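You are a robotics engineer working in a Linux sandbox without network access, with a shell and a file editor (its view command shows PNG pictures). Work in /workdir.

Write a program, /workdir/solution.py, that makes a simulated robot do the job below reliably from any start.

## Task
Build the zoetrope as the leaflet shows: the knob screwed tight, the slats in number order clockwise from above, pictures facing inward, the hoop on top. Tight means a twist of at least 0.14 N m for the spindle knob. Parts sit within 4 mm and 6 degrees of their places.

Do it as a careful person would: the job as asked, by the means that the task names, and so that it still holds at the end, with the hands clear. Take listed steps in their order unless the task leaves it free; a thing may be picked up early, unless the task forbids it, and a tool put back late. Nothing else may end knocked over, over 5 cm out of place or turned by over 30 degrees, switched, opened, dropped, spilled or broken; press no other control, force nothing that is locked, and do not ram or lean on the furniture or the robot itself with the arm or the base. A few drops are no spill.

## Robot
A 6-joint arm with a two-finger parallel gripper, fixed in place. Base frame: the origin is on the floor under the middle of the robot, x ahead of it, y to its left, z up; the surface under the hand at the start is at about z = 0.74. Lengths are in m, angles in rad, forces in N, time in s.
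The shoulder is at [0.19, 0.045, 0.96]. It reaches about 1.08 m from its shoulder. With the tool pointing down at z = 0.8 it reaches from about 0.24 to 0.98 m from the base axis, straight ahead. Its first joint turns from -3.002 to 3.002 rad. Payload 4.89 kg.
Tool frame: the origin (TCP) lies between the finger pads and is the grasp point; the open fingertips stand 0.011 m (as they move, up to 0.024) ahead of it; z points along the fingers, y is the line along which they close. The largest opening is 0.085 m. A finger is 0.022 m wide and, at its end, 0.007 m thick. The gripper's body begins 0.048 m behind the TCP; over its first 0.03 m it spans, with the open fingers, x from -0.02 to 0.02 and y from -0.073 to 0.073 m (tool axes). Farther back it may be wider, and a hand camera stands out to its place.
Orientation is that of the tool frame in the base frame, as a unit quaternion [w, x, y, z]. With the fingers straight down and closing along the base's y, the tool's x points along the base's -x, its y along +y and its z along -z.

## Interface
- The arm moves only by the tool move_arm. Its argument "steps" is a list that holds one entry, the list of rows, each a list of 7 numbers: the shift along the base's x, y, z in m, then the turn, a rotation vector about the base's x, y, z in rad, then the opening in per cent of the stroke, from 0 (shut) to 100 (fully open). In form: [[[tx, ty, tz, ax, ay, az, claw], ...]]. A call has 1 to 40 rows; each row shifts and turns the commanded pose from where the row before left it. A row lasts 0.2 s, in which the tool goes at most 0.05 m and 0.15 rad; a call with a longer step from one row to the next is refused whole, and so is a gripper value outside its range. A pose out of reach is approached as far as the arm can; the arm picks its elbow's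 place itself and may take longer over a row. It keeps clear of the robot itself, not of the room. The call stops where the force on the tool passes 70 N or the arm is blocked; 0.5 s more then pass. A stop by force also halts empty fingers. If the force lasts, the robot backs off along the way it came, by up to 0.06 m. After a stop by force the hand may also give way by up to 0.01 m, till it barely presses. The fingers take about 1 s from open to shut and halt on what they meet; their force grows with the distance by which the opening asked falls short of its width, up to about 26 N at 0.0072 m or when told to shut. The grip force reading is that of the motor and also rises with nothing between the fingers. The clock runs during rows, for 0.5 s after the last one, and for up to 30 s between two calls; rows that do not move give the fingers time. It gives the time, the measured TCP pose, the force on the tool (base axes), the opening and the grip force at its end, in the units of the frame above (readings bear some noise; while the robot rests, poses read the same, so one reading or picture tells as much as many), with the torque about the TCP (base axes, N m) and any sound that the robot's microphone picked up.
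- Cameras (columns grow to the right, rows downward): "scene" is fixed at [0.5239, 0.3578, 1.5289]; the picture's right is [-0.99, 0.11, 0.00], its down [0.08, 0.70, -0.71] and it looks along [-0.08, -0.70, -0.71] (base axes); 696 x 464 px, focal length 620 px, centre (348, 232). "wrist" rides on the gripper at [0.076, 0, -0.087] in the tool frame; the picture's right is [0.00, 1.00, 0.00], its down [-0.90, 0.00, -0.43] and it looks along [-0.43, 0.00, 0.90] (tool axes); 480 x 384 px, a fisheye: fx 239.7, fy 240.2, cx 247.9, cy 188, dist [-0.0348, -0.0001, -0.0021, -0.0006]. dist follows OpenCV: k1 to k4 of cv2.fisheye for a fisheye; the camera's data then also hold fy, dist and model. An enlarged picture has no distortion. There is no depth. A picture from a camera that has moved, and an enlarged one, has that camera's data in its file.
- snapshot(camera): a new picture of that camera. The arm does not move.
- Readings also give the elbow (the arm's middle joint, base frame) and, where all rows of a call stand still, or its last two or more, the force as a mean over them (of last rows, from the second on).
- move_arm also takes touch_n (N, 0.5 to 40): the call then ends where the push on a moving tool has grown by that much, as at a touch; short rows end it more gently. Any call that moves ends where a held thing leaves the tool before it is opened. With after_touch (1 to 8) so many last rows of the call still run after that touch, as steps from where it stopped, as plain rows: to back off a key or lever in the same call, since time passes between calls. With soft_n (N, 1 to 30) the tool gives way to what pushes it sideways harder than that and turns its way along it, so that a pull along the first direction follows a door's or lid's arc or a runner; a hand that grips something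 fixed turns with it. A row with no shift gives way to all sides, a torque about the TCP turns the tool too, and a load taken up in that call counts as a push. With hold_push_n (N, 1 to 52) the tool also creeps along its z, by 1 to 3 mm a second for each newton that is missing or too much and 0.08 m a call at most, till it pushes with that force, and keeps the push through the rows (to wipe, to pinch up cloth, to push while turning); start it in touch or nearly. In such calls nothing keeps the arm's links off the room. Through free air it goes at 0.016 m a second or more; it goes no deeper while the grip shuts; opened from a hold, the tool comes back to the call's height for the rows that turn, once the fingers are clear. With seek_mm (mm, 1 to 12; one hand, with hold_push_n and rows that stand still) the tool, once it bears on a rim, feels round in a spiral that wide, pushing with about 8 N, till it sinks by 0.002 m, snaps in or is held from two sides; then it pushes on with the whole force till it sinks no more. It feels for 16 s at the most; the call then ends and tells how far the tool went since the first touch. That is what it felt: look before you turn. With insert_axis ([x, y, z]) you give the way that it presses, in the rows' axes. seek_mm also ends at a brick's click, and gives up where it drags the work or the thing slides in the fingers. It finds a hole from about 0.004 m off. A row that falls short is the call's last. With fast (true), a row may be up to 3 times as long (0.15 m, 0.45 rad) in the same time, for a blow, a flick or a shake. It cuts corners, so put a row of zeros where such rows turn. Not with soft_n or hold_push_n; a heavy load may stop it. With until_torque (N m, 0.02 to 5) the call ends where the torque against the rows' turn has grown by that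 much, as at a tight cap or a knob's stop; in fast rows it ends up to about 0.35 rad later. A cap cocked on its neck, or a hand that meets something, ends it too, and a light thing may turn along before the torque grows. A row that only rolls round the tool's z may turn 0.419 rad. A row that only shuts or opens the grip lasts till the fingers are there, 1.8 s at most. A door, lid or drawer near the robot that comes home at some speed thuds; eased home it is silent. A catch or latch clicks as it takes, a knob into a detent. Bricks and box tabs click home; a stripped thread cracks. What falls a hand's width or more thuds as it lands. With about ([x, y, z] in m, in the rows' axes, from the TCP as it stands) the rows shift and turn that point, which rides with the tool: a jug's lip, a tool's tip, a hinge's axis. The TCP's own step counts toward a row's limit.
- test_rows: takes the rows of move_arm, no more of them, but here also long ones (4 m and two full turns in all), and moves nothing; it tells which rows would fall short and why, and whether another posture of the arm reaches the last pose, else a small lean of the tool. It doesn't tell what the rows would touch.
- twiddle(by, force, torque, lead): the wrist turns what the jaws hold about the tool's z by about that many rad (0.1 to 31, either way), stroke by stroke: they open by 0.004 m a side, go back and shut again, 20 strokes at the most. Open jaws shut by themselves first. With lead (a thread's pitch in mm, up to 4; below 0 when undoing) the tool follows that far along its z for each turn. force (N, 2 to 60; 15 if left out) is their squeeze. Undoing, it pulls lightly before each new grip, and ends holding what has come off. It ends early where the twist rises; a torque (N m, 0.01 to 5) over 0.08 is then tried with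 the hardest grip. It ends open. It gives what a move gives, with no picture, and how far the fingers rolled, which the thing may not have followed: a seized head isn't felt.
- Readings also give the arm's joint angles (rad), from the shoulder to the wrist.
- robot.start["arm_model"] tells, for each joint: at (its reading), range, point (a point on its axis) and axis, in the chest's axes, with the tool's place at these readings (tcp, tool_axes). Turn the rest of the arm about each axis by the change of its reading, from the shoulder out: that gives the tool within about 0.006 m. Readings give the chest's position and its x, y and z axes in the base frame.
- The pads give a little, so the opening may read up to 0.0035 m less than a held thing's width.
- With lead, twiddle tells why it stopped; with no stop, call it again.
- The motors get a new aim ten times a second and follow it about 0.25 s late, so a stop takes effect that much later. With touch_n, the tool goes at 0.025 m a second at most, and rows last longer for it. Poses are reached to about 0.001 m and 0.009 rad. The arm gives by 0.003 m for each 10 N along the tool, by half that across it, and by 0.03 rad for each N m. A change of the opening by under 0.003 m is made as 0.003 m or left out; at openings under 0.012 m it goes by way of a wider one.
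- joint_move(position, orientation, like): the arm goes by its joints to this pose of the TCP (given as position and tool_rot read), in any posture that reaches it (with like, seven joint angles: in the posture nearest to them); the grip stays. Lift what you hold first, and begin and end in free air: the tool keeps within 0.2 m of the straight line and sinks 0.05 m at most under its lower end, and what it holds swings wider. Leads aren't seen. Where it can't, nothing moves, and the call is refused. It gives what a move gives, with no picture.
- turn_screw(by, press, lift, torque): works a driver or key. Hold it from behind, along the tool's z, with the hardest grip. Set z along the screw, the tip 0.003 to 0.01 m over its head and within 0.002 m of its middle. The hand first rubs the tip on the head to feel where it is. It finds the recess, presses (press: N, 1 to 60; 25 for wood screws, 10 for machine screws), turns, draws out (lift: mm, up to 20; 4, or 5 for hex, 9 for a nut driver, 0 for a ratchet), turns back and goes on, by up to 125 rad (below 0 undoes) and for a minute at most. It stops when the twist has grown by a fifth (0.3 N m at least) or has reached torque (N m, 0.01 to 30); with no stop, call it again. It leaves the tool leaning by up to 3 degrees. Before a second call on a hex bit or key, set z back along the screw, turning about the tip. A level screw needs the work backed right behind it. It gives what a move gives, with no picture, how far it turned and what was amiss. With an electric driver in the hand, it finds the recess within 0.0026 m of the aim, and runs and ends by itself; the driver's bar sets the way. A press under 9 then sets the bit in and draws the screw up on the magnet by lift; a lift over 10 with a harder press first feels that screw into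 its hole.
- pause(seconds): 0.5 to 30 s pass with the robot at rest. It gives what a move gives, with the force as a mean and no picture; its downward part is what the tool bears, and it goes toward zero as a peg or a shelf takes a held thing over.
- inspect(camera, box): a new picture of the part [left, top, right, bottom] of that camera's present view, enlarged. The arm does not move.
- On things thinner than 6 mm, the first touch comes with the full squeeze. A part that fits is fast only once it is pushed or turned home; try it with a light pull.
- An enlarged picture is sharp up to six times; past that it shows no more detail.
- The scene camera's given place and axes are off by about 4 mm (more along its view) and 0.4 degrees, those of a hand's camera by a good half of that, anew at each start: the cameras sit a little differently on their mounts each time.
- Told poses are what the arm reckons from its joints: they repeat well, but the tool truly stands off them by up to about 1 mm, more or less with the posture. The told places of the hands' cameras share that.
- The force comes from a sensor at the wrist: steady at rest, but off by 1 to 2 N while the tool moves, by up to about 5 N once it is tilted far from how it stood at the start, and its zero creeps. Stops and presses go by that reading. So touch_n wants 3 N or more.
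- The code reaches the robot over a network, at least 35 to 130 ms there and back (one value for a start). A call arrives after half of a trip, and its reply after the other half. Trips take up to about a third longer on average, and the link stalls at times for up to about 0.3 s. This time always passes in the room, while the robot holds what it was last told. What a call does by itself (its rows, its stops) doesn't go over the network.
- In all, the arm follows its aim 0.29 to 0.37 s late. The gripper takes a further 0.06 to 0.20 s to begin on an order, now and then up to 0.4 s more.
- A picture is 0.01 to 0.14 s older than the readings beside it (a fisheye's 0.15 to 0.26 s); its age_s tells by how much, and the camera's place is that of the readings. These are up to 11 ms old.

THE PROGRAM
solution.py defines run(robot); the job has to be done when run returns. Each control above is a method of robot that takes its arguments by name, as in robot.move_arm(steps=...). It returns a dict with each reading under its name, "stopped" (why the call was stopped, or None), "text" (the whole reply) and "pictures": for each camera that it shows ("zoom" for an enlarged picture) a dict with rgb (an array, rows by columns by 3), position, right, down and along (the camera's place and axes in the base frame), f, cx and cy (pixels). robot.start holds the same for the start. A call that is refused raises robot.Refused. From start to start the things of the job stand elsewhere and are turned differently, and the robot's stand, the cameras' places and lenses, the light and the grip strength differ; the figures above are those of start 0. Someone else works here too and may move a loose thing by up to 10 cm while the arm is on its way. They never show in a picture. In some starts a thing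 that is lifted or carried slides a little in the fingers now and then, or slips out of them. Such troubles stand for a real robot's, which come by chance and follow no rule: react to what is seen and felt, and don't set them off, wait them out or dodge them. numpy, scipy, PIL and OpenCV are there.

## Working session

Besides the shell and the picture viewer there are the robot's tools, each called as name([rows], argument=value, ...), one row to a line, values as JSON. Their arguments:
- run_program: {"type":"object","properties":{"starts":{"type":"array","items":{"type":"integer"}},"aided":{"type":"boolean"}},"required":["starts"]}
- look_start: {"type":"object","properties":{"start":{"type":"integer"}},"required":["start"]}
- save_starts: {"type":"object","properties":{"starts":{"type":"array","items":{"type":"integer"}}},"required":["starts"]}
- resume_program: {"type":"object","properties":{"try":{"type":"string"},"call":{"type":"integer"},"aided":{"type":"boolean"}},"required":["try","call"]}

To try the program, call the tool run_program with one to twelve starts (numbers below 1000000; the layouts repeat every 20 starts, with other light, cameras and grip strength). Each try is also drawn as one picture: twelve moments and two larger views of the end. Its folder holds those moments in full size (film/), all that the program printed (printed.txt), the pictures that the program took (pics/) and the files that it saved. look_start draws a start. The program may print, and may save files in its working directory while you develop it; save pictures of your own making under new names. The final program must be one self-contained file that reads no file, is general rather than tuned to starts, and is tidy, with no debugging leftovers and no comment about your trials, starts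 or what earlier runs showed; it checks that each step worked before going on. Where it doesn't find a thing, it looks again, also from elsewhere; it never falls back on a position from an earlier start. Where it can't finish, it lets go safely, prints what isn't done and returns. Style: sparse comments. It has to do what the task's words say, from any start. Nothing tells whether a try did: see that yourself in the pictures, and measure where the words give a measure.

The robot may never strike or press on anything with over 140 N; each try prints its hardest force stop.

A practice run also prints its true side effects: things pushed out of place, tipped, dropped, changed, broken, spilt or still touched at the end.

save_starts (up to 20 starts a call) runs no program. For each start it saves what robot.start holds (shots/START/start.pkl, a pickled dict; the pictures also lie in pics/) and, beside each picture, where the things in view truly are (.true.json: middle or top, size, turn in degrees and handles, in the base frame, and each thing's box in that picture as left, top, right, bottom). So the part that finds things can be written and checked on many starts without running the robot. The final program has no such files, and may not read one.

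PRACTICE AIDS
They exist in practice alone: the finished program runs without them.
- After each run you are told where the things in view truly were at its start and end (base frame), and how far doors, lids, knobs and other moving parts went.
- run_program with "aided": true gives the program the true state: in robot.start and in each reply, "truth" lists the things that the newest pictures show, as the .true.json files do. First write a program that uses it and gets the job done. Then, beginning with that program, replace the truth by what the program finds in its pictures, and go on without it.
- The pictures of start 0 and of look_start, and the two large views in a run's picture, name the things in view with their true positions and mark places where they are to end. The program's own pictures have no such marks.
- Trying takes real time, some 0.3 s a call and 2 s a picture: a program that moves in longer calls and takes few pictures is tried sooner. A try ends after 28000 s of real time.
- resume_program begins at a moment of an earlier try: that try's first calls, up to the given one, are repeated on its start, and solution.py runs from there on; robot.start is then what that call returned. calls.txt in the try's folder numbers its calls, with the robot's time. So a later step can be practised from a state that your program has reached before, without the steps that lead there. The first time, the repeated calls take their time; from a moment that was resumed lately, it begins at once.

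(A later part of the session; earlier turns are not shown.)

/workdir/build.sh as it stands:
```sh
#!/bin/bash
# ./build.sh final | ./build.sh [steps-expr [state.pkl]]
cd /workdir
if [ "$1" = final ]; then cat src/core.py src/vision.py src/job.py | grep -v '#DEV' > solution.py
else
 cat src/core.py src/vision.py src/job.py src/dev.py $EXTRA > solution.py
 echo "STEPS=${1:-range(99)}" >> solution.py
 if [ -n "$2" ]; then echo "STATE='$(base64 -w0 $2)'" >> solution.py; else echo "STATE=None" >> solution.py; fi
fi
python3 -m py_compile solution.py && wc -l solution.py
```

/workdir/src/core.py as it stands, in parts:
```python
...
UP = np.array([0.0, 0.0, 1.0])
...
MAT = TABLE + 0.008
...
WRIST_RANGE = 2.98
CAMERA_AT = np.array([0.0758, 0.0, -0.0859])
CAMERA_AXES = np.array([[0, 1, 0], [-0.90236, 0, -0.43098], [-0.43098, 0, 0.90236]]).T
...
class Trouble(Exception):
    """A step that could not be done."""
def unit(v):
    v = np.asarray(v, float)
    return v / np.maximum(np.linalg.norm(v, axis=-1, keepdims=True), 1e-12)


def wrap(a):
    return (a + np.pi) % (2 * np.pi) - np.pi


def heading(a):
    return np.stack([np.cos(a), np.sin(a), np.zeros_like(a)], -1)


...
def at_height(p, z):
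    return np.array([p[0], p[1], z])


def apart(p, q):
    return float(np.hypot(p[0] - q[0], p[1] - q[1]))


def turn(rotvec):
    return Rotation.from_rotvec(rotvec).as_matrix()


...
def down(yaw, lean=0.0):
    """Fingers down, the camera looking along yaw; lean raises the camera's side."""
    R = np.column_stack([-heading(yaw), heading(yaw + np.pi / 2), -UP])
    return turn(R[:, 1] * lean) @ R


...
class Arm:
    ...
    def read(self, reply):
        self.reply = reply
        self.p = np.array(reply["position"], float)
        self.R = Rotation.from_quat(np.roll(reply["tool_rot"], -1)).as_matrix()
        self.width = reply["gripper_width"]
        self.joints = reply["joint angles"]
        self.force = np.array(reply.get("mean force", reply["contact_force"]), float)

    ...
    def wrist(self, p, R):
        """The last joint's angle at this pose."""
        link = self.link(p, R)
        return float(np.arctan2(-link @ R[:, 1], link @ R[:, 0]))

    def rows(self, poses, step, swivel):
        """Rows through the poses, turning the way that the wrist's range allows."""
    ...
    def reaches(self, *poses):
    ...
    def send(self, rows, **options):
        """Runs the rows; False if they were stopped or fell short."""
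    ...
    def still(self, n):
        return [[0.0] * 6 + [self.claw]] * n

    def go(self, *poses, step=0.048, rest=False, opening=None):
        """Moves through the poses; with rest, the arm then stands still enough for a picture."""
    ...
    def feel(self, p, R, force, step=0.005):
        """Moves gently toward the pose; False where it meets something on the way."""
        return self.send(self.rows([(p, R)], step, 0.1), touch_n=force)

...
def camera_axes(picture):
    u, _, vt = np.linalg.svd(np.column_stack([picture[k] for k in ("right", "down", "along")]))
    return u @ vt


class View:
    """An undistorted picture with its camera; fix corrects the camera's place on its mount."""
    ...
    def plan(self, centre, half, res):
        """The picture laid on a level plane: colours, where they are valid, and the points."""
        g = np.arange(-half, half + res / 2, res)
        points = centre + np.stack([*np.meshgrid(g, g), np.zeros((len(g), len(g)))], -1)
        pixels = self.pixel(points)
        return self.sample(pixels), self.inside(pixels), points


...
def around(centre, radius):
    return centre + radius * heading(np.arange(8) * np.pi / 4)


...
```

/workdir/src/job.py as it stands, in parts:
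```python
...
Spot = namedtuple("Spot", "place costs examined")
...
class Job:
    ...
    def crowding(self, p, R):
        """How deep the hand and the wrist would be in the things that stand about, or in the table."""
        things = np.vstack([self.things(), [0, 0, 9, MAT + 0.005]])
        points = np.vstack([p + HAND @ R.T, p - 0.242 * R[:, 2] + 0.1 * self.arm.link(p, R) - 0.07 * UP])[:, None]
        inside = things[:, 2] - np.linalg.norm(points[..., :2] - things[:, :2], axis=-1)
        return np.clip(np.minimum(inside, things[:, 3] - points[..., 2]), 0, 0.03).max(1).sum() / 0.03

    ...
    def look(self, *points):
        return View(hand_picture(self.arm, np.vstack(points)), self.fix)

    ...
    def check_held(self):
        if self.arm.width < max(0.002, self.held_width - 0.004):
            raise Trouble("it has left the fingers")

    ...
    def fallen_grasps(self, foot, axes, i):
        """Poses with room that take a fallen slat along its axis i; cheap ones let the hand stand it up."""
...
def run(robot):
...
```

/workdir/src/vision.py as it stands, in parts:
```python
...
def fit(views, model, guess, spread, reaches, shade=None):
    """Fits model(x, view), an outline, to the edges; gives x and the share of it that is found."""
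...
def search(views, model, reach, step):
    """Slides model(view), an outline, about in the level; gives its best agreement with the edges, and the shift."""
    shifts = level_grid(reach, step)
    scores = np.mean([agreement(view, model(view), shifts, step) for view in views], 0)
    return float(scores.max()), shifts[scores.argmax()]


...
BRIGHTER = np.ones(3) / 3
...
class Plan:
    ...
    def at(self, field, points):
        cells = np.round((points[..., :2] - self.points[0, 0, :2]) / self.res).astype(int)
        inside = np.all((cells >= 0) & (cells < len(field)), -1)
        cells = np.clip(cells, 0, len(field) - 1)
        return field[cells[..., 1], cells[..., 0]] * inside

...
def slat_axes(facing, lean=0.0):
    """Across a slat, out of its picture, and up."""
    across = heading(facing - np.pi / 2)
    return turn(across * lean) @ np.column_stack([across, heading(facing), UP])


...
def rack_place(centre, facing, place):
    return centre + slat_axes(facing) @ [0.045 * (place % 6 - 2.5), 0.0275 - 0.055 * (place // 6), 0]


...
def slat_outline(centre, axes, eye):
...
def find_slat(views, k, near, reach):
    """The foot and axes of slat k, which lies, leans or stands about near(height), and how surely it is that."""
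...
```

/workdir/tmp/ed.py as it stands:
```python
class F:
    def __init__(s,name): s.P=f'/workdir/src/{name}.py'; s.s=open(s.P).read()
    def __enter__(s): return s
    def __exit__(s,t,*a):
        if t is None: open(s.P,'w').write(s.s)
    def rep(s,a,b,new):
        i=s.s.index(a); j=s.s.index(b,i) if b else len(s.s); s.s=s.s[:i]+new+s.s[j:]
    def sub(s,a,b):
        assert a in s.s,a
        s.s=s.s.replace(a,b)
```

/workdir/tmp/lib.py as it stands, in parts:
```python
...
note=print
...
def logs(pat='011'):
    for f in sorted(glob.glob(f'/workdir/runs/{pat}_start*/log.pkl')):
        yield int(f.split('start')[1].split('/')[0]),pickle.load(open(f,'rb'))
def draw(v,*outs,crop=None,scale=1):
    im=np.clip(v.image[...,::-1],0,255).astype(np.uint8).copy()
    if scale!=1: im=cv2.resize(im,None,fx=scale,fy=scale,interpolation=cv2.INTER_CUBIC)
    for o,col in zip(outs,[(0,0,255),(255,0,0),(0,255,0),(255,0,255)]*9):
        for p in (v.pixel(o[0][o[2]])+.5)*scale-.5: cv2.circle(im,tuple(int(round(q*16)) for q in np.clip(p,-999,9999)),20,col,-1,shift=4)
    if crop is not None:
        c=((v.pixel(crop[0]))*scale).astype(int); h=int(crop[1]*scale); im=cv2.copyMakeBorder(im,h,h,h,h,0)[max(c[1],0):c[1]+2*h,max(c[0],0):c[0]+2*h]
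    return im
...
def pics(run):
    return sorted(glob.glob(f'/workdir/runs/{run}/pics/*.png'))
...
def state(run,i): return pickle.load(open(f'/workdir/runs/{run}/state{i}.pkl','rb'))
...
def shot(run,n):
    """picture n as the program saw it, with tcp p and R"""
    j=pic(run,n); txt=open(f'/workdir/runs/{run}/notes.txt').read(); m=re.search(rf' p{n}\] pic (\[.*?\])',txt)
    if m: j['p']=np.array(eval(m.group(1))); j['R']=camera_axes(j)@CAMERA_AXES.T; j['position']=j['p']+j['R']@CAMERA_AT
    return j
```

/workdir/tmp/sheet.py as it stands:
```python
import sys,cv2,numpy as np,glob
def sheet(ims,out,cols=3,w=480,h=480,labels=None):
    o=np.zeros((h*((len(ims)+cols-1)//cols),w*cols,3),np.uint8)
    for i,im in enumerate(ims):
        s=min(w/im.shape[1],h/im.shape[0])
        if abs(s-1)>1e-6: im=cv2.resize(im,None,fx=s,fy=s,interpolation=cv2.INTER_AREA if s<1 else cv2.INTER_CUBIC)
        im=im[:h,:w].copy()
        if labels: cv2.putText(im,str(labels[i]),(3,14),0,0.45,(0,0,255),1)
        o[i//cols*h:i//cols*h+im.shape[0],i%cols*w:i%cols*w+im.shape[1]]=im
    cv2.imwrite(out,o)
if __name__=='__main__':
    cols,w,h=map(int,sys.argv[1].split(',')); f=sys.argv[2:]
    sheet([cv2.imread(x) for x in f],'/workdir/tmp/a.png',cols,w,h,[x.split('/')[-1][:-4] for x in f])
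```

View /workdir/tmp/a.png

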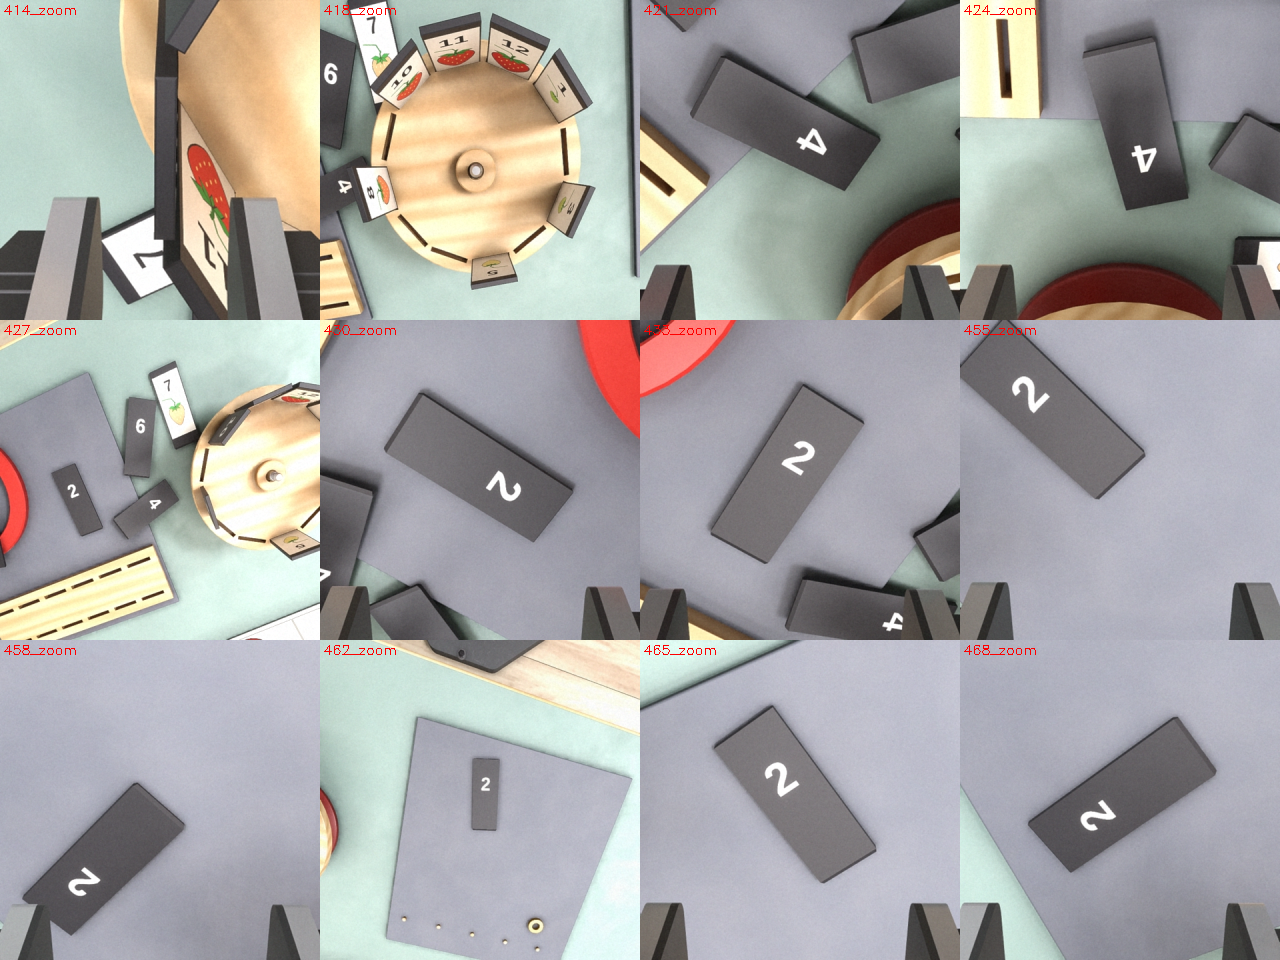

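```bash
cd /workdir && cat > tmp/d7.py <<'E'
from lib import *
class R0:
    start=dict(position=[.5,-.3,.95],tool_rot=[0,0,1,0],gripper_width=.045,contact_force=[0,0,0]); start['joint angles']=[0]*7
job=Job(R0); st=pickle.load(open('tmp/s43.pkl','rb')); st['spots']=[Spot(*s) for s in st['spots']]; job.__dict__.update(st)
print(job.tall[:, :2].round(2).tolist(), [s.place for s in job.spots], job.spare)
vs=[View(shot('021_start43',n),st['fix']) for n in (10,11)]
foot,axes,sure=find_slat(vs,1,partial(at_height,np.array([.471,-.255])),.018); print(foot,axes,sure)
G=list(job.fallen_grasps(foot,axes,0)); print(len(G))
C=[(c+3*job.crowding(p,R)+.1*abs(job.arm.wrist(p,R)),round(np.arcsin(R[2,0]),2),round(job.arm.wrist(p,R),2),round(job.crowding(p,R),2),p) for c,p,R in G]
for c in sorted(C,key=lambda c:c[0])[:40:4]: print(c)
E
python3 tmp/d7.py; grep -n "test_rows" runs/021_start43/calls.txt | wc -l
```

```text
[[0.1, -0.44], [0.12, -0.44], [0.08, -0.42], [0.1, -0.42], [0.12, -0.42], [0.14, -0.42], [0.08, -0.4], [0.1, -0.4], [0.12, -0.4], [0.14, -0.4], [0.16, -0.4], [0.1, -0.38], [0.12, -0.38], [0.14, -0.38], [0.16, -0.38], [0.18, -0.38], [0.12, -0.36], [0.14, -0.36], [0.16, -0.36], [0.18, -0.36], [0.14, -0.34], [0.16, -0.34], [0.18, -0.34], [0.2, -0.34], [0.18, -0.32], [0.2, -0.32], [0.46, -0.92], [0.44, -0.9], [0.46, -0.9], [0.48, -0.9], [0.44, -0.88], [0.46, -0.88], [0.48, -0.88], [0.5, -0.88], [0.52, -0.88], [0.44, -0.86], [0.46, -0.86], [0.48, -0.86], [0.5, -0.86], [0.52, -0.86], [0.54, -0.86], [0.44, -0.84], [0.46, -0.84], [0.48, -0.84], [0.5, -0.84], [0.52, -0.84], [0.54, -0.84], [0.56, -0.84], [0.44, -0.82], [0.46, -0.82], [0.48, -0.82], [0.5, -0.82], [0.52, -0.82], [0.54, -0.82], [0.56, -0.82], [0.58, -0.82], [0.44, -0.8], [0.46, -0.8], [0.48, -0.8], [0.5, -0.8], [0.52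, -0.8], [0.54, -0.8], [0.56, -0.8], [0.58, -0.8], [0.6, -0.8], [0.46, -0.78], [0.48, -0.78], [0.5, -0.78], [0.52, -0.78], [0.54, -0.78], [0.56, -0.78], [0.58, -0.78], [0.6, -0.78], [0.62, -0.78], [0.48, -0.76], [0.5, -0.76], [0.52, -0.76], [0.54, -0.76], [0.56, -0.76], [0.58, -0.76], [0.6, -0.76], [0.62, -0.76], [0.64, -0.76], [0.5, -0.74], [0.52, -0.74], [0.54, -0.74], [0.56, -0.74], [0.58, -0.74], [0.6, -0.74], [0.62, -0.74], [0.64, -0.74], [0.66, -0.74], [0.5, -0.72], [0.52, -0.72], [0.54, -0.72], [0.56, -0.72], [0.58, -0.72], [0.6, -0.72], [0.62, -0.72], [0.64, -0.72], [0.66, -0.72], [0.68, -0.72], [0.52, -0.7], [0.54, -0.7], [0.56, -0.7], [0.58, -0.7], [0.6, -0.7], [0.62, -0.7], [0.64, -0.7], [0.66, -0.7], [0.68, -0.7], [0.7, -0.7], [0.54, -0.68], [0.56, -0.68], [0.58, -0.68], [0.6, -0.68], [0.62, -0.68], [0.64, -0.68], [0.66, -0.68], [0.68, -0.68], [0.7, -0.68], [0.72, -0.68], [0.56, -0.66], [0.58, -0.66], [0.6, -0.66], [0.62, -0.66], [0.64, -0.66], [0.66, -0.66], [0.68, -0.66], [0.7, -0.66], [0.72, -0.66], [0.74, -0.66], [0.58, -0.64], [0.6, -0.64], [0.62, -0.64], [0.64, -0.64], [0.66, -0.64], [0.68, -0.64], [0.7, -0.64], [0.72, -0.64], [0.74, -0.64], [0.76, -0.64], [0.6, -0.62], [0.62, -0.62], [0.64, -0.62], [0.66, -0.62], [0.68, -0.62], [0.7, -0.62], [0.72, -0.62], [0.62, -0.6], [0.64, -0.6], [0.66, -0.6], [0.68, -0.6], [0.62, -0.58], [0.64, -0.58], [0.66, -0.58], [0.82, -0.58], [0.64, -0.56], [0.75, -0.63], [0.77, -0.63], [0.79, -0.63], [0.73, -0.61], [0.75, -0.61], [0.77, -0.61], [0.79, -0.61], [0.71, -0.59], [0.73, -0.59], [0.75, -0.59], [0.77, -0.59], [0.79, -0.59], [0.67, -0.57], [0.69, -0.57], [0.71, -0.57], [0.73, -0.57], [0.75, -0.57], [0.77, -0.57], [0.79, -0.57], [0.65, -0.55], [0.67, -0.55], [0.69, -0.55], [0.71, -0.55], [0.73, -0.55], [0.75, -0.55],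 [0.67, -0.53], [0.69, -0.53], [0.71, -0.53], [0.73, -0.53], [0.67, -0.51], [0.69, -0.51], [0.71, -0.51], [0.97, -0.15], [0.95, -0.13], [0.97, -0.13], [0.99, -0.13], [0.93, -0.11], [0.95, -0.11], [0.97, -0.11], [0.99, -0.11], [0.91, -0.09], [0.93, -0.09], [0.95, -0.09], [0.97, -0.09], [0.99, -0.09], [1.01, -0.09], [0.89, -0.07], [0.91, -0.07], [0.93, -0.07], [0.95, -0.07], [0.25, -0.3], [0.25, -0.28], [0.27, -0.28], [0.27, -0.26], [0.29, -0.26], [0.27, -0.24], [0.29, -0.24], [0.31, -0.24], [0.27, -0.22], [0.29, -0.22], [0.31, -0.22], [0.33, -0.22], [0.29, -0.2], [0.31, -0.2], [0.33, -0.2], [0.35, -0.2], [0.29, -0.18], [0.31, -0.18], [0.33, -0.18], [0.35, -0.18], [0.37, -0.18], [0.29, -0.16], [0.31, -0.16], [0.33, -0.16], [0.35, -0.16], [0.37, -0.16], [0.39, -0.16], [0.31, -0.14], [0.33, -0.14], [0.35, -0.14], [0.37, -0.14], [0.39, -0.14], [0.41, -0.14], [0.31, -0.12], [0.33, -0.12], [0.35, -0.12], [0.37, -0.12], [0.39, -0.12], [0.41, -0.12], [0.43, -0.12], [0.31, -0.1], [0.33, -0.1], [0.35, -0.1], [0.37, -0.1], [0.39, -0.1], [0.41, -0.1], [0.43, -0.1], [0.45, -0.1], [0.33, -0.08], [0.35, -0.08], [0.37, -0.08], [0.39, -0.08], [0.41, -0.08], [0.43, -0.08], [0.45, -0.08], [0.47, -0.08], [0.33, -0.06], [0.35, -0.06], [0.37, -0.06], [0.39, -0.06], [0.41, -0.06], [0.43, -0.06], [0.45, -0.06], [0.47, -0.06], [0.49, -0.06], [0.33, -0.04], [0.35, -0.04], [0.37, -0.04], [0.39, -0.04], [0.41, -0.04], [0.43, -0.04], [0.45, -0.04], [0.47, -0.04], [0.49, -0.04], [0.51, -0.04], [0.35, -0.02], [0.37, -0.02], [0.39, -0.02], [0.41, -0.02], [0.43, -0.02], [0.45, -0.02], [0.47, -0.02], [0.49, -0.02], [0.51, -0.02], [0.53, -0.02], [0.35, 0.0], [0.37, 0.0], [0.39, 0.0], [0.41, 0.0], [0.43, 0.0], [0.45, 0.0], [0.47, 0.0], [0.49, 0.0], [0.51, 0.0], [0.53, 0.0], [0.55, 0.0], [0.35, 0.02], [0.37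, 0.02], [0.39, 0.02], [0.41, 0.02], [0.43, 0.02], [0.45, 0.02], [0.47, 0.02], [0.49, 0.02], [0.51, 0.02], [0.53, 0.02], [0.55, 0.02], [0.57, 0.02], [0.81, 0.02], [0.37, 0.04], [0.39, 0.04], [0.41, 0.04], [0.43, 0.04], [0.45, 0.04], [0.47, 0.04], [0.49, 0.04], [0.51, 0.04], [0.53, 0.04], [0.55, 0.04], [0.57, 0.04], [0.59, 0.04], [0.79, 0.04], [0.81, 0.04], [0.37, 0.06], [0.39, 0.06], [0.41, 0.06], [0.43, 0.06], [0.45, 0.06], [0.47, 0.06], [0.49, 0.06], [0.51, 0.06], [0.53, 0.06], [0.55, 0.06], [0.57, 0.06], [0.59, 0.06], [0.37, 0.08], [0.39, 0.08], [0.41, 0.08], [0.43, 0.08], [0.45, 0.08], [0.47, 0.08], [0.49, 0.08], [0.51, 0.08]] [array([ 0.7489, -0.3956,  0.752 ]), array([ 0.6792, -0.2768,  0.752 ])] [ 0.5121 -0.279   0.7478]
[ 0.465  -0.2308  0.7958] [[-0.6619 -0.3451  0.6655]
 [-0.7395  0.4458 -0.5043]
 [-0.1226 -0.8259 -0.5503]] 0.072870165
117
(np.float64(0.2023021385056087), np.float64(1.09), -0.14, np.float64(0.0), array([ 0.5144, -0.2727,  0.7817]))
(np.float64(0.43851250121926516), np.float64(1.09), -0.14, np.float64(0.1), array([ 0.5244, -0.2802,  0.7734]))
(np.float64(1.3376025867244643), np.float64(0.79), -0.14, np.float64(0.0), array([ 0.5191, -0.2761,  0.7771]))
(np.float64(1.412802655416597), np.float64(0.79), -0.14, np.float64(0.0), array([ 0.5091, -0.2686,  0.7854]))
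(np.float64(1.4828747749485445), np.float64(0.69), -0.14, np.float64(0.0), array([ 0.5072, -0.267 ,  0.7862]))
(np.float64(1.5471232007165052), np.float64(0.5), -0.14, np.float64(0.0), array([ 0.5286, -0.2832,  0.7682]))
(np.float64(1.568222570708839), np.float64(0.89), -0.15, np.float64(0.0), array([ 0.481 , -0.2473,  0.8092]))
(np.float64(1.6333713931613276), np.float64(0.69), -0.15, np.float64(0.0), array([ 0.4873, -0.2519,  0.8027]))
(np.float64(1.693507029543758), np.float64(-0.69), 3.0, np.float64(0.0), array([ 0.5172, -0.2746,  0.7779]))
(np.float64(1.7562845263120659), np.float64(-0.79), 3.0, np.float64(0.02), array([ 0.5091, -0.2686,  0.7854]))
220
```

```bash
cd /workdir && cat > tmp/e22.py <<'E'
from ed import F
with F('job') as f:
    f.rep('    def tile(self, i, j):','    def tiles','''    def table_axes(self):
        """Along the table toward the drum floor's mat, and across it away from the robot."""
        out = unit(np.cross(self.side, UP))
        return unit(self.side * [1, 1, 0]), out * np.sign(out @ self.base)

    def tile(self, i, j):
        along, out = self.table_axes()
        return at_height(self.base + (0.03 + 0.33 * i) * along + (0.22 * j - 0.05) * out, MAT + 0.004)

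''')
    f.sub('''        self.tall = np.vstack([self.tall[plan.at(plan.valid, self.tall) == 0], *tall])
''','''        on_table = [p for p in tall if (p - self.base) @ self.table_axes()[1] > -0.1]
        self.tall = np.vstack([self.tall[plan.at(plan.valid, self.tall) == 0], *on_table])
''')
    f.rep('''        if arm.feel(p, R, 4):
            arm.feel(p - 0.01''','''        note('dragged''','''        arm.feel(p - 0.005 * UP, R, 4, 0.003)
        note('drag', np.round((arm.p - p) * 1e3, 1), np.round(arm.force, 1), np.round(away, 2))  #DEV
        arm.send(arm.still(3) + arm.rows([(arm.aim[0] + 0.05 * away, R)], 0.005, 0.1), hold_push_n=5, insert_axis=[0, 0, -1])
''')
    f.sub('''        self.check_held()
        self.arm.feel(p - 0.002 * UP, R, 3, 0.002)
''','''        self.check_held()
        self.arm.send(self.arm.still(4)); self.look(around(self.spare + 0.045 * UP, 0.05), around(self.spare + 0.09 * UP, 0.02), around(self.spare, 0.02)); pickle.dump((grip, p, R), open(f'grip{_N[1]}.pkl', 'wb'))  #DEV
        self.arm.feel(p - 0.002 * UP, R, 4, 0.002)
        self.look(around(self.spare + 0.045 * UP, 0.05), around(self.spare + 0.09 * UP, 0.02), around(self.spare, 0.02))  #DEV
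''')
with F('dev') as f:
    f.sub("            _N[0]+=1; o=f(**a);","            if _N[0]>=LIMIT: raise _End()\n            _N[0]+=1; o=f(**a);")
    f.sub("class _Robot:","LIMIT=9999\nclass _End(Exception): pass\n_run=run\ndef run(robot):\n    try: _run(robot)\n    except _End: print('limit')\nclass _Robot:")
E
python3 tmp/e22.py; cat > tmp/st.py <<'E'
from lib import *
class R0:
    start=dict(position=[.5,-.3,.95],tool_rot=[0,0,1,0],gripper_width=.045,contact_force=[0,0,0]); start['joint angles']=[0]*7
for s,L in logs('020'):
    st=state(f'020_start{s}',19); st.pop('lost'); st['unsure']=True
    job=Job(R0); job.__dict__.update(st); st['tall']=st['tall'][(st['tall']-st['base'])@job.table_axes()[1]>-.1]
    st['strays']={d['k']:np.array(min((t['centre'] for t in d['truth'] if t['name']=='picture slat' and t['centre'][2]<.8 and not any(apart(t['centre'],u['centre'])<.004 for e in L[:i] for u in e['truth'])),key=lambda c:apart(c,d['lost']),default=d['lost'])) for i,d in enumerate(L)}
    print(s,len(st['tall']),{k:v.tolist() for k,v in st['strays'].items()})
    pickle.dump(st,open(f'tmp/s{s}.pkl','wb'))
E
python3 tmp/st.py; echo "LIMIT=62" > src/x.py; EXTRA=src/x.py ./build.sh '[21,22]' tmp/s43.pkl
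```

```text
41 158 {1: [0.319, -0.594, 0.793], 3: [0.273, -0.471, 0.749], 5: [0.272, -0.467, 0.752], 6: [0.296, -0.352, 0.742], 8: [0.135, -0.657, 0.761], 10: [0.3508, -0.3601, 0.76]}
43 185 {1: [0.275, -0.689, 0.793], 3: [0.261, -0.613, 0.748], 5: [0.215, -0.541, 0.746], 6: [0.243, -0.491, 0.742], 8: [0.068, -0.739, 0.762], 10: [0.3142, -0.4676, 0.76]}
49 154 {1: [0.148, -0.528, 0.742], 3: [0.124, -0.558, 0.749], 5: [0.15, -0.537, 0.75], 6: [0.142, -0.453, 0.744], 8: [-0.007, -0.756, 0.757], 10: [0.193, -0.384, 0.742]}
1652 solution.py
```

resume_program(try="020_start43", call=373, aided=true)

```text
start 43: the program ran to its end; ended at 509 s after 62 calls; force stops 0; side effects: none; picture: runs/022_start43/film.png
truly, at the start (base frame, m): wooden column middle [0.549, -0.418, 0.763], turned -37.0 degrees; brass collar middle [0.678, -0.276, 0.752], turned 135.0 degrees; ball bearing middle [0.695, -0.341, 0.752], turned 174.0 degrees; drum floor middle [0.512, -0.278, 0.762], turned -133.0 degrees; brass collar middle [0.273, -0.45, 0.744], turned -80.0 degrees; picture slat middle [0.25, -0.791, 0.793], turned -135.0 degrees; picture slat middle [0.243, -0.721, 0.793], turned -135.0 degrees; picture slat middle [0.187, -0.855, 0.793], turned -135.0 degrees; picture slat middle [0.116, -0.848, 0.793], turned -135.0 degrees; picture slat middle [0.18, -0.784, 0.793], turned -135.0 degrees; picture slat middle [0.219, -0.823, 0.793], turned -135.0 degrees; picture slat middle [0.275, -0.689, 0.793], turned -135.0 degrees; picture slat middle [0.282, -0.76, 0.793], turned -135.0 degrees; picture slat middle [0.148, -0.816, 0.793], turned -135.0 degrees; picture slat middle [0.155, -0.887, 0.793], turned -135.0 degrees; picture slat middle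 [0.212, -0.753, 0.793], turned -135.0 degrees
truly, at the end (base frame, m): brass collar middle [0.678, -0.276, 0.752], turned 135.0 degrees; drum floor middle [0.367, -0.517, 0.819], turned 46.0 degrees; picture slat middle [0.386, -0.445, 0.854], turned -14.0 degrees; picture slat middle [0.195, -0.606, 0.75], turned -137.0 degrees; picture slat middle [0.439, -0.497, 0.854], turned -74.0 degrees; picture slat middle [0.276, -0.598, 0.747], turned 143.0 degrees; picture slat middle [0.42, -0.569, 0.854], turned -134.0 degrees; picture slat middle [0.202, -0.534, 0.746], turned -124.0 degrees; picture slat middle [0.244, -0.49, 0.742], turned 45.0 degrees; picture slat middle [0.314, -0.571, 0.854], turned 136.0 degrees; picture slat middle [0.069, -0.739, 0.762], turned -146.0 degrees; picture slat middle [0.297, -0.499, 0.854], turned 76.0 degrees; picture slat middle [0.314, -0.465, 0.854], turned 46.0 degrees; picture slat middle [0.348, -0.446, 0.854], turned 16.0 degrees; top hoop middle [0.023, -0.705, 0.755], turned 97.0 degrees; spindle knob middle [0.748, -0.396, 0.747], turned -130.0 degrees
limit
```

```bash
cd /workdir; grep -v '] pic' runs/022_start43/notes.txt | cut -c1-140 | head -40;  python3 tmp/sheet.py 4,400,400 $(ls runs/022_start43/pics/*.png | grep -v /000 | tail -n +5 | head -8)
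```

```text
[c0 p0] == the full round of slats 432
[c3 p1] slots [-0.27  0.5  -0.26  0.69  0.72 -0.22  0.6   0.06 -0.28 -0.27 -0.26  0.58]
[c3 p1] count [1 0 1 0 0 1 0 1 1 1 1 0] -0.004
[c9 p3] loose [ 0.2696 -0.6875  0.8064] [0.01  0.424 0.906] 0.12
[c18 p6] loose [ 0.1678 -0.6465  0.7503] [ 0.007 -1.     0.02 ] 0.87
[c19 p6] pose -0.07 lean -0.7 crowd 0.0 [ 0.142 -0.621  0.773]
[c29 p8] loose [ 0.1679 -0.6465  0.7503] [ 0.011 -1.     0.02 ] 0.87
[c30 p8] pose 0.0 lean 0.6 crowd 0.0 [ 0.175 -0.653  0.778]
[c33 p8] drag [ 0.5 -1.3 -0.9] [0.7 2.6 0.6] [0.73 0.69 0.  ]
[c34 p8] ASTRAY [-0.1 -0.7 -2.2] {'hold_push_n': 5, 'insert_axis': [0, 0, -1]} clock: 474.1
position: [0.2115, -0.6209, 0.7752]
tool_rot: [-0.205, 0.684, 0.667, 0.214]
contact_force: [0.4, 2.3, -0.5]
wrist_torque: [-0.27, 0.11, 0
[c34 p8] dragged [36.7 32.4 -3.1] [ 0.4  2.3 -0.5]
[c41 p10] loose [ 0.1852 -0.6287  0.7495] [ 0.017 -1.     0.018] 0.71
[c42 p10] pose -0.07 lean -0.7 crowd 0.0 [ 0.16  -0.603  0.773]
[c52 p12] loose [ 0.1845 -0.6292  0.7523] [-0.019 -0.999 -0.049] 0.72
[c53 p12] pose 0.03 lean 0.6 crowd 0.0 [ 0.193 -0.633  0.78 ]
[c56 p12] ASTRAY [0.8 0.3 2.2] {'touch_n': 4} clock: 500.0
position: [0.1942, -0.6326, 0.7775]
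tool_rot: [-0.243, 0.543, 0.786, 0.169]
contact_force: [0.3, 2.6, 2.2]
wrist_torque: [-0.23, 0.13, 0.
[c56 p12] drag [ 0.8  0.3 -2.8] [0.3 2.6 2.2] [0.41 0.91 0.  ]
[c57 p12] dragged [21.7 45.5 -4.3] [0.6 2.2 0. ]
```

View /workdir/tmp/a.png

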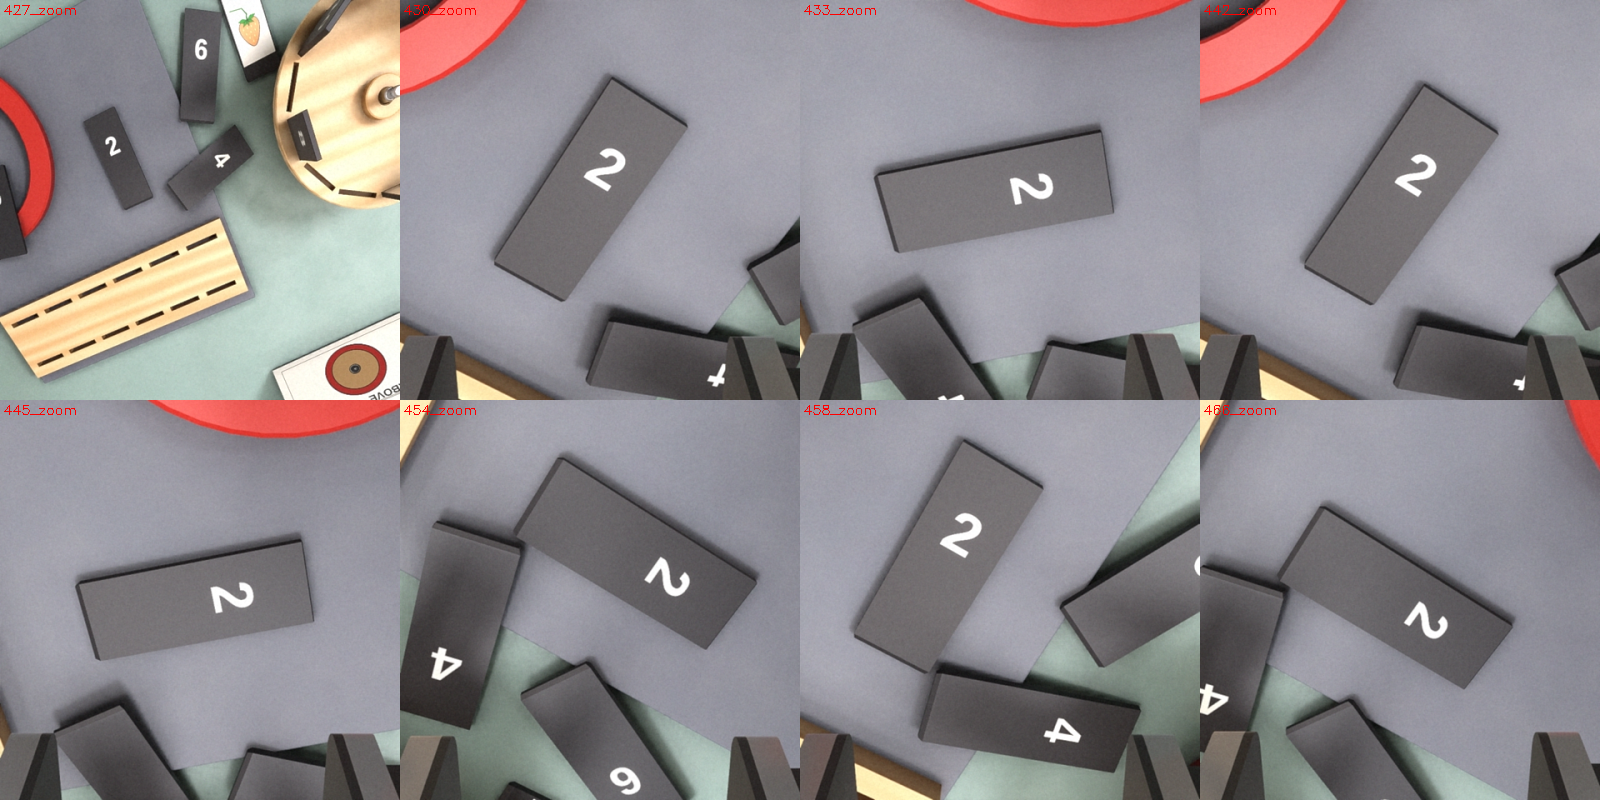

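```bash
cd /workdir && cat > tmp/e23.py <<'E'
from ed import F
with F('job') as f:
    f.sub('(0.11, 0.025, -0.07)','(0.12, 0.025, -0.06)')
    f.sub('''            raise Trouble("the fingers met something")''','''            note('met', np.round((arm.p - p) @ R * 1e3, 1), arm.force, arm.reply['wrist_torque'])  #DEV
            raise Trouble("the fingers met something")''')
with F('core') as f:
    f.sub(", options, self.reply['text'][:150])",", options)")
E
python3 tmp/e23.py; sed -i "s/t\['centre'\]\[2\]<.8 /t['centre'][2]<.78 /" tmp/st.py; python3 tmp/st.py >/dev/null; echo "LIMIT=45" > src/x.py; EXTRA=src/x.py ./build.sh '[21,22]' tmp/s43.pkl
```

```text
1653 solution.py
```

resume_program(try="020_start43", call=373, aided=true)

```text
start 43: the program ran to its end; ended at 489 s after 45 calls; force stops 0; side effects: none; picture: runs/023_start43/film.png
truly, at the start (base frame, m): wooden column middle [0.549, -0.418, 0.763], turned -37.0 degrees; brass collar middle [0.678, -0.276, 0.752], turned 135.0 degrees; ball bearing middle [0.695, -0.341, 0.752], turned 174.0 degrees; drum floor middle [0.512, -0.278, 0.762], turned -133.0 degrees; brass collar middle [0.273, -0.45, 0.744], turned -80.0 degrees; picture slat middle [0.25, -0.791, 0.793], turned -135.0 degrees; picture slat middle [0.243, -0.721, 0.793], turned -135.0 degrees; picture slat middle [0.187, -0.855, 0.793], turned -135.0 degrees; picture slat middle [0.116, -0.848, 0.793], turned -135.0 degrees; picture slat middle [0.18, -0.784, 0.793], turned -135.0 degrees; picture slat middle [0.219, -0.823, 0.793], turned -135.0 degrees; picture slat middle [0.275, -0.689, 0.793], turned -135.0 degrees; picture slat middle [0.282, -0.76, 0.793], turned -135.0 degrees; picture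 slat middle [0.148, -0.816, 0.793], turned -135.0 degrees; picture slat middle [0.155, -0.887, 0.793], turned -135.0 degrees; picture slat middle [0.212, -0.753, 0.793], turned -135.0 degrees
truly, at the end (base frame, m): wooden column middle [0.368, -0.517, 0.773], turned -56.0 degrees; brass collar middle [0.678, -0.276, 0.752], turned 135.0 degrees; ball bearing middle [0.368, -0.517, 0.8], turned 152.0 degrees; drum floor middle [0.367, -0.517, 0.819], turned 46.0 degrees; brass collar middle [0.368, -0.517, 0.792], turned -58.0 degrees; picture slat middle [0.386, -0.445, 0.854], turned -14.0 degrees; picture slat middle [0.424, -0.296, 0.75], turned -118.0 degrees; picture slat middle [0.439, -0.497, 0.854], turned -74.0 degrees; picture slat middle [0.257, -0.619, 0.749], turned 149.0 degrees; picture slat middle [0.42, -0.569, 0.854], turned -134.0 degrees; picture slat middle [0.216, -0.542, 0.746], turned -163.0 degrees; picture slat middle [0.243, -0.491, 0.742], turned 46.0 degrees; picture slat middle [0.314, -0.571, 0.854], turned 136.0 degrees; picture slat middle [0.069, -0.739, 0.762], turned -146.0 degrees; picture slat middle [0.297, -0.499, 0.854], turned 76.0 degrees; picture slat middle [0.314, -0.465, 0.854], turned 46.0 degrees
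limit
```

```bash
cd /workdir; grep -v '] pic' runs/023_start43/notes.txt | cut -c1-140 | tail -n +4 | head -40;  python3 tmp/sheet.py 4,400,400 $(ls runs/023_start43/pics/*.png | grep -v /000 | tail -n +5 | head -4)
```

```text
[c9 p3] loose [ 0.1681 -0.6464  0.7498] [ 0.017 -1.     0.012] 0.87
[c10 p3] pose -0.03 lean -0.6 crowd 0.0 [ 0.144 -0.622  0.774]
[c14 p3] grip 0.0339 [0.9 0.5 1.1] [ 1.7 -0.5  1.8]
[c16 p3] pose 0.01 lean 0.97 crowd 0.0 [ 0.534 -0.291  0.827]
[c22 p5] set down [ 0.3  0.8 -0.1] [-0.3  2.8  0.2] 0.0339
[c30 p7] loose [ 0.4883 -0.2591  0.7751] [ 0.131 -0.664  0.736] 0.2
[c39 p10] loose [ 0.4697 -0.2555  0.7494] [-0.027 -1.    -0.011] 0.79
[c40 p10] pose -0.08 lean -0.6 crowd 0.0 [ 0.44  -0.239  0.774]
[c44 p10] grip 0.0 [ 0.3 -0.2  0.2] [1.5 0.1 1.5]
```

View /workdir/tmp/a.png

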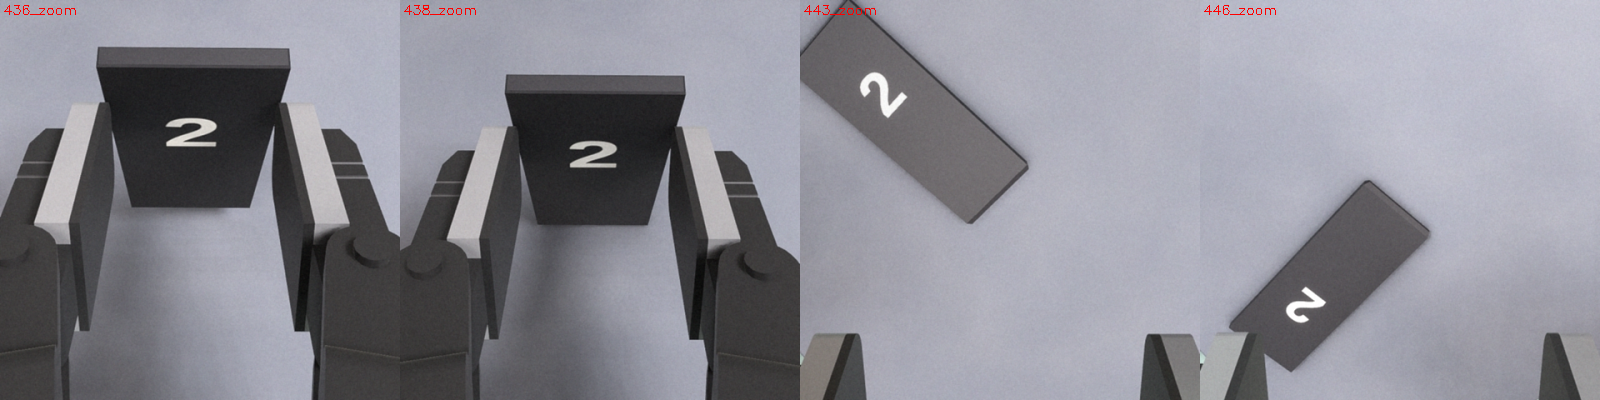

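```bash
cd /workdir && cat > tmp/d8.py <<'E'
from lib import *
import lib
st=pickle.load(open('tmp/s43.pkl','rb'))
def shot2(run,n):
    f=[f for f in pics(run) if not os.path.basename(f).startswith('000')][n]; j=json.load(open(f[:-4]+'.json')); j['rgb']=np.array(PIL.Image.open(f).convert('RGB'))
    m=re.search(rf' p{n}\] pic (\[.*?\])',open(f'/workdir/runs/{run}/notes.txt').read())
    j['p']=np.array(eval(m.group(1))); j['R']=camera_axes(j)@CAMERA_AXES.T; j['position']=j['p']+j['R']@CAMERA_AT; return j
grip,p,R=pickle.load(open('runs/023_start43/grip4.pkl','rb')); ims=[]
for n in (4,5):
    j=shot2('023_start43',n); v=View(j,st['fix']); foot,axes=j['p']+j['R']@grip[0],j['R']@grip[1]
    c=foot+.045*axes[:,2]
    x,sh=fit([v],lambda x,_:slat_outline(c+axes@x[:3],axes@turn(x[3:]),v.p),np.zeros(6),[.001,.002,.002,.1,.01,.01],(30,15,6,3,2),BRIGHTER)
    ax=axes@turn(x[3:]); print(np.round(axes[:,2],3),np.round(x*1e3,1),sh,np.round(ax[:,2],3),np.round(axes[:,1],2),(c+axes@x[:3]-.045*ax[:,2]))
    ims.append(draw(v,slat_outline(c,axes,v.p),slat_outline(c+axes@x[:3],ax,v.p)))
sheet(ims,'tmp/a.png',2)
E
python3 tmp/d8.py
```

```text
[0.    0.004 1.   ] [-0.6  0.7  0.3  8.9 12.2 -1. ] 0.9473684210526315 [0.014 0.01  1.   ] [-0.86  0.5  -0.  ] [ 0.511  -0.2792  0.7608]
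[0.001 0.003 1.   ] [-0.6  0.6  0.1  5.  12.2 -1.1] 0.9473684210526315 [0.011 0.011 1.   ] [-0.87  0.5  -0.  ] [ 0.5111 -0.279   0.7479]
```

View /workdir/tmp/a.png

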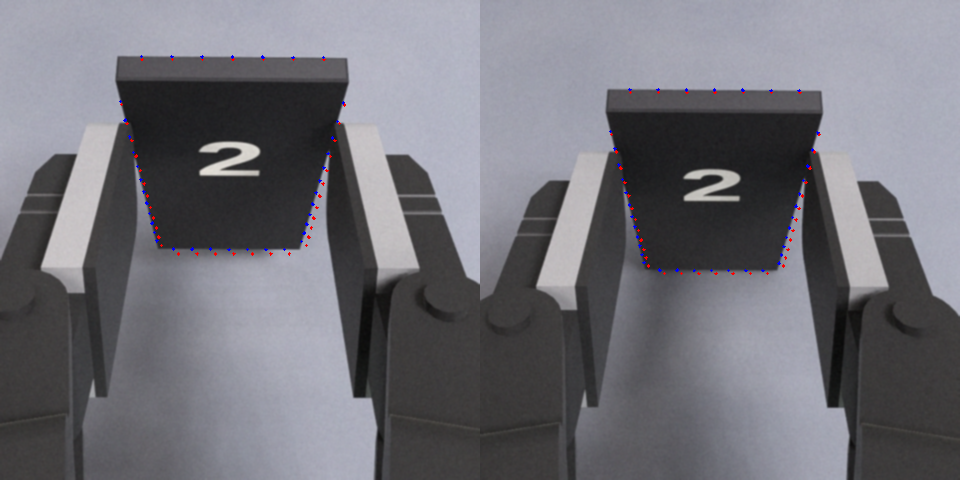

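```bash
cd /workdir
cat > tmp/d9.py <<'E'
from lib import *
out={}
for s in range(20):
    T=[]
    for f in glob.glob(f'shots/{s}/pics/*scene.true.json'):
        d=json.load(open(f)); d=d if isinstance(d,list) else d.get('things',d); T=[t for t in d if 'slat' in t['name']]
    if len(T)<6: print(s,len(T)); continue
    a=np.radians(T[0]['yaw'])+np.pi/2; P=np.array([t['centre'] for t in T]); a+=np.pi*(heading(a)@P.mean(0)>0)
    ax=slat_axes(a); q=P@ax; c=ax@((q.max(0)+q.min(0))/2); out[s]=(round(c[0],3),round(c[1],3),round(float(wrap(a)),3))
print(out)
open('src/x.py','w').write(f'RACKS={ {k:tuple(map(float,v)) for k,v in out.items()} }\n'+'''
def run(robot):
    job=Job(robot); arm=job.arm; arm.go((np.array([.3,-.5,1.01]),down(-1.0)))
    for s,(x,y,a) in RACKS.items():
        txt=''
        for lean in (0.97,-0.7):
            for i in (0,2,5,6,8,11):
                way=a+np.pi*(i>=6); R=down(way+(0 if lean>0 else np.pi),lean)
                if R[:,2]@heading(way)>0: R=down(way+(np.pi if lean>0 else 0),lean)
                p=rack_place(np.array([x,y,MAT]),a,i)+.07*UP-.024*R[:,2]
                txt+='r' if abs(arm.wrist(p,R))>WRIST_RANGE else '+' if arm.reaches((at_height(p,1.0),R),(p,R)) else '.'
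            txt+=' '
        print(s,txt)
''')
E
python3 tmp/d9.py >/dev/null; EXTRA=src/x.py ./build.sh '[]'
```

```text
1666 solution.py
```

run_program(starts=[49], aided=true)

```text
start 49: the program ran to its end; ended at 26 s after 241 calls; force stops 0; side effects: none; picture: runs/024_start49/film.png
truly, at the start (base frame, m): wooden column middle [0.499, -0.441, 0.763], turned 103.0 degrees; brass collar middle [0.624, -0.247, 0.752], turned -70.0 degrees; ball bearing middle [0.614, -0.408, 0.744], turned -8.0 degrees; drum floor middle [0.439, -0.24, 0.762], turned 49.0 degrees; brass collar middle [0.196, -0.37, 0.744], turned 76.0 degrees; picture slat middle [0.134, -0.762, 0.793], turned -132.0 degrees; picture slat middle [0.122, -0.692, 0.793], turned -132.0 degrees; picture slat middle [0.074, -0.829, 0.793], turned -132.0 degrees; picture slat middle [0.003, -0.826, 0.793], turned -132.0 degrees; picture slat middle [0.063, -0.759, 0.793], turned -132.0 degrees; picture slat middle [0.104, -0.796, 0.793], turned -132.0 degrees; picture slat middle [0.152, -0.658, 0.793], turned -132.0 degrees; picture slat middle [0.163, -0.728, 0.793], turned -132.0 degrees; picture slat middle [0.033, -0.793, 0.793], turned -132.0 degrees; picture slat middle [0.044, -0.863, 0.793], turned -132.0 degrees; picture slat middle [0.092, -0.725, 0.793], turned -132.0 degrees
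truly, at the end (base frame, m): wooden column middle [0.499, -0.441, 0.763], turned 103.0 degrees; brass collar middle [0.624, -0.247, 0.752], turned -70.0 degrees; ball bearing middle [0.614, -0.408, 0.744], turned -8.0 degrees; drum floor middle [0.439, -0.24, 0.762], turned 49.0 degrees; brass collar middle [0.196, -0.37, 0.744], turned 76.0 degrees; picture slat middle [0.134, -0.762, 0.793], turned -132.0 degrees; picture slat middle [0.122, -0.692, 0.793], turned -132.0 degrees; picture slat middle [0.074, -0.829, 0.793], turned -132.0 degrees; picture slat middle [0.003, -0.826, 0.793], turned -132.0 degrees; picture slat middle [0.063, -0.759, 0.793], turned -132.0 degrees; picture slat middle [0.104, -0.796, 0.793], turned -132.0 degrees; picture slat middle [0.152, -0.658, 0.793], turned -132.0 degrees; picture slat middle [0.163, -0.728, 0.793], turned -132.0 degrees; picture slat middle [0.033, -0.793, 0.793], turned -132.0 degrees; picture slat middle [0.044, -0.863, 0.793], turned -132.0 degrees; picture slat middle [0.092, -0.725, 0.793], turned -132.0 degrees
0 +++... +++..+ 
1 +++... +++... 
2 .++... +++... 
3 +++... +++... 
4 +++... +++... 
5 ...... +.+..+ 
6 +++... +++... 
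7 +++... +++... 
8 ..+... .++..+ 
9 ...... ..+..+ 
10 +++... +++... 
11 +++... +++... 
12 +++... +++... 
13 +++... +++..+ 
14 ...... +.+..+ 
15 ...... +.+..+ 
16 ...... ..+..+ 
17 ..+... ..+..+ 
18 +++... +++... 
19 +++... +++..+
```

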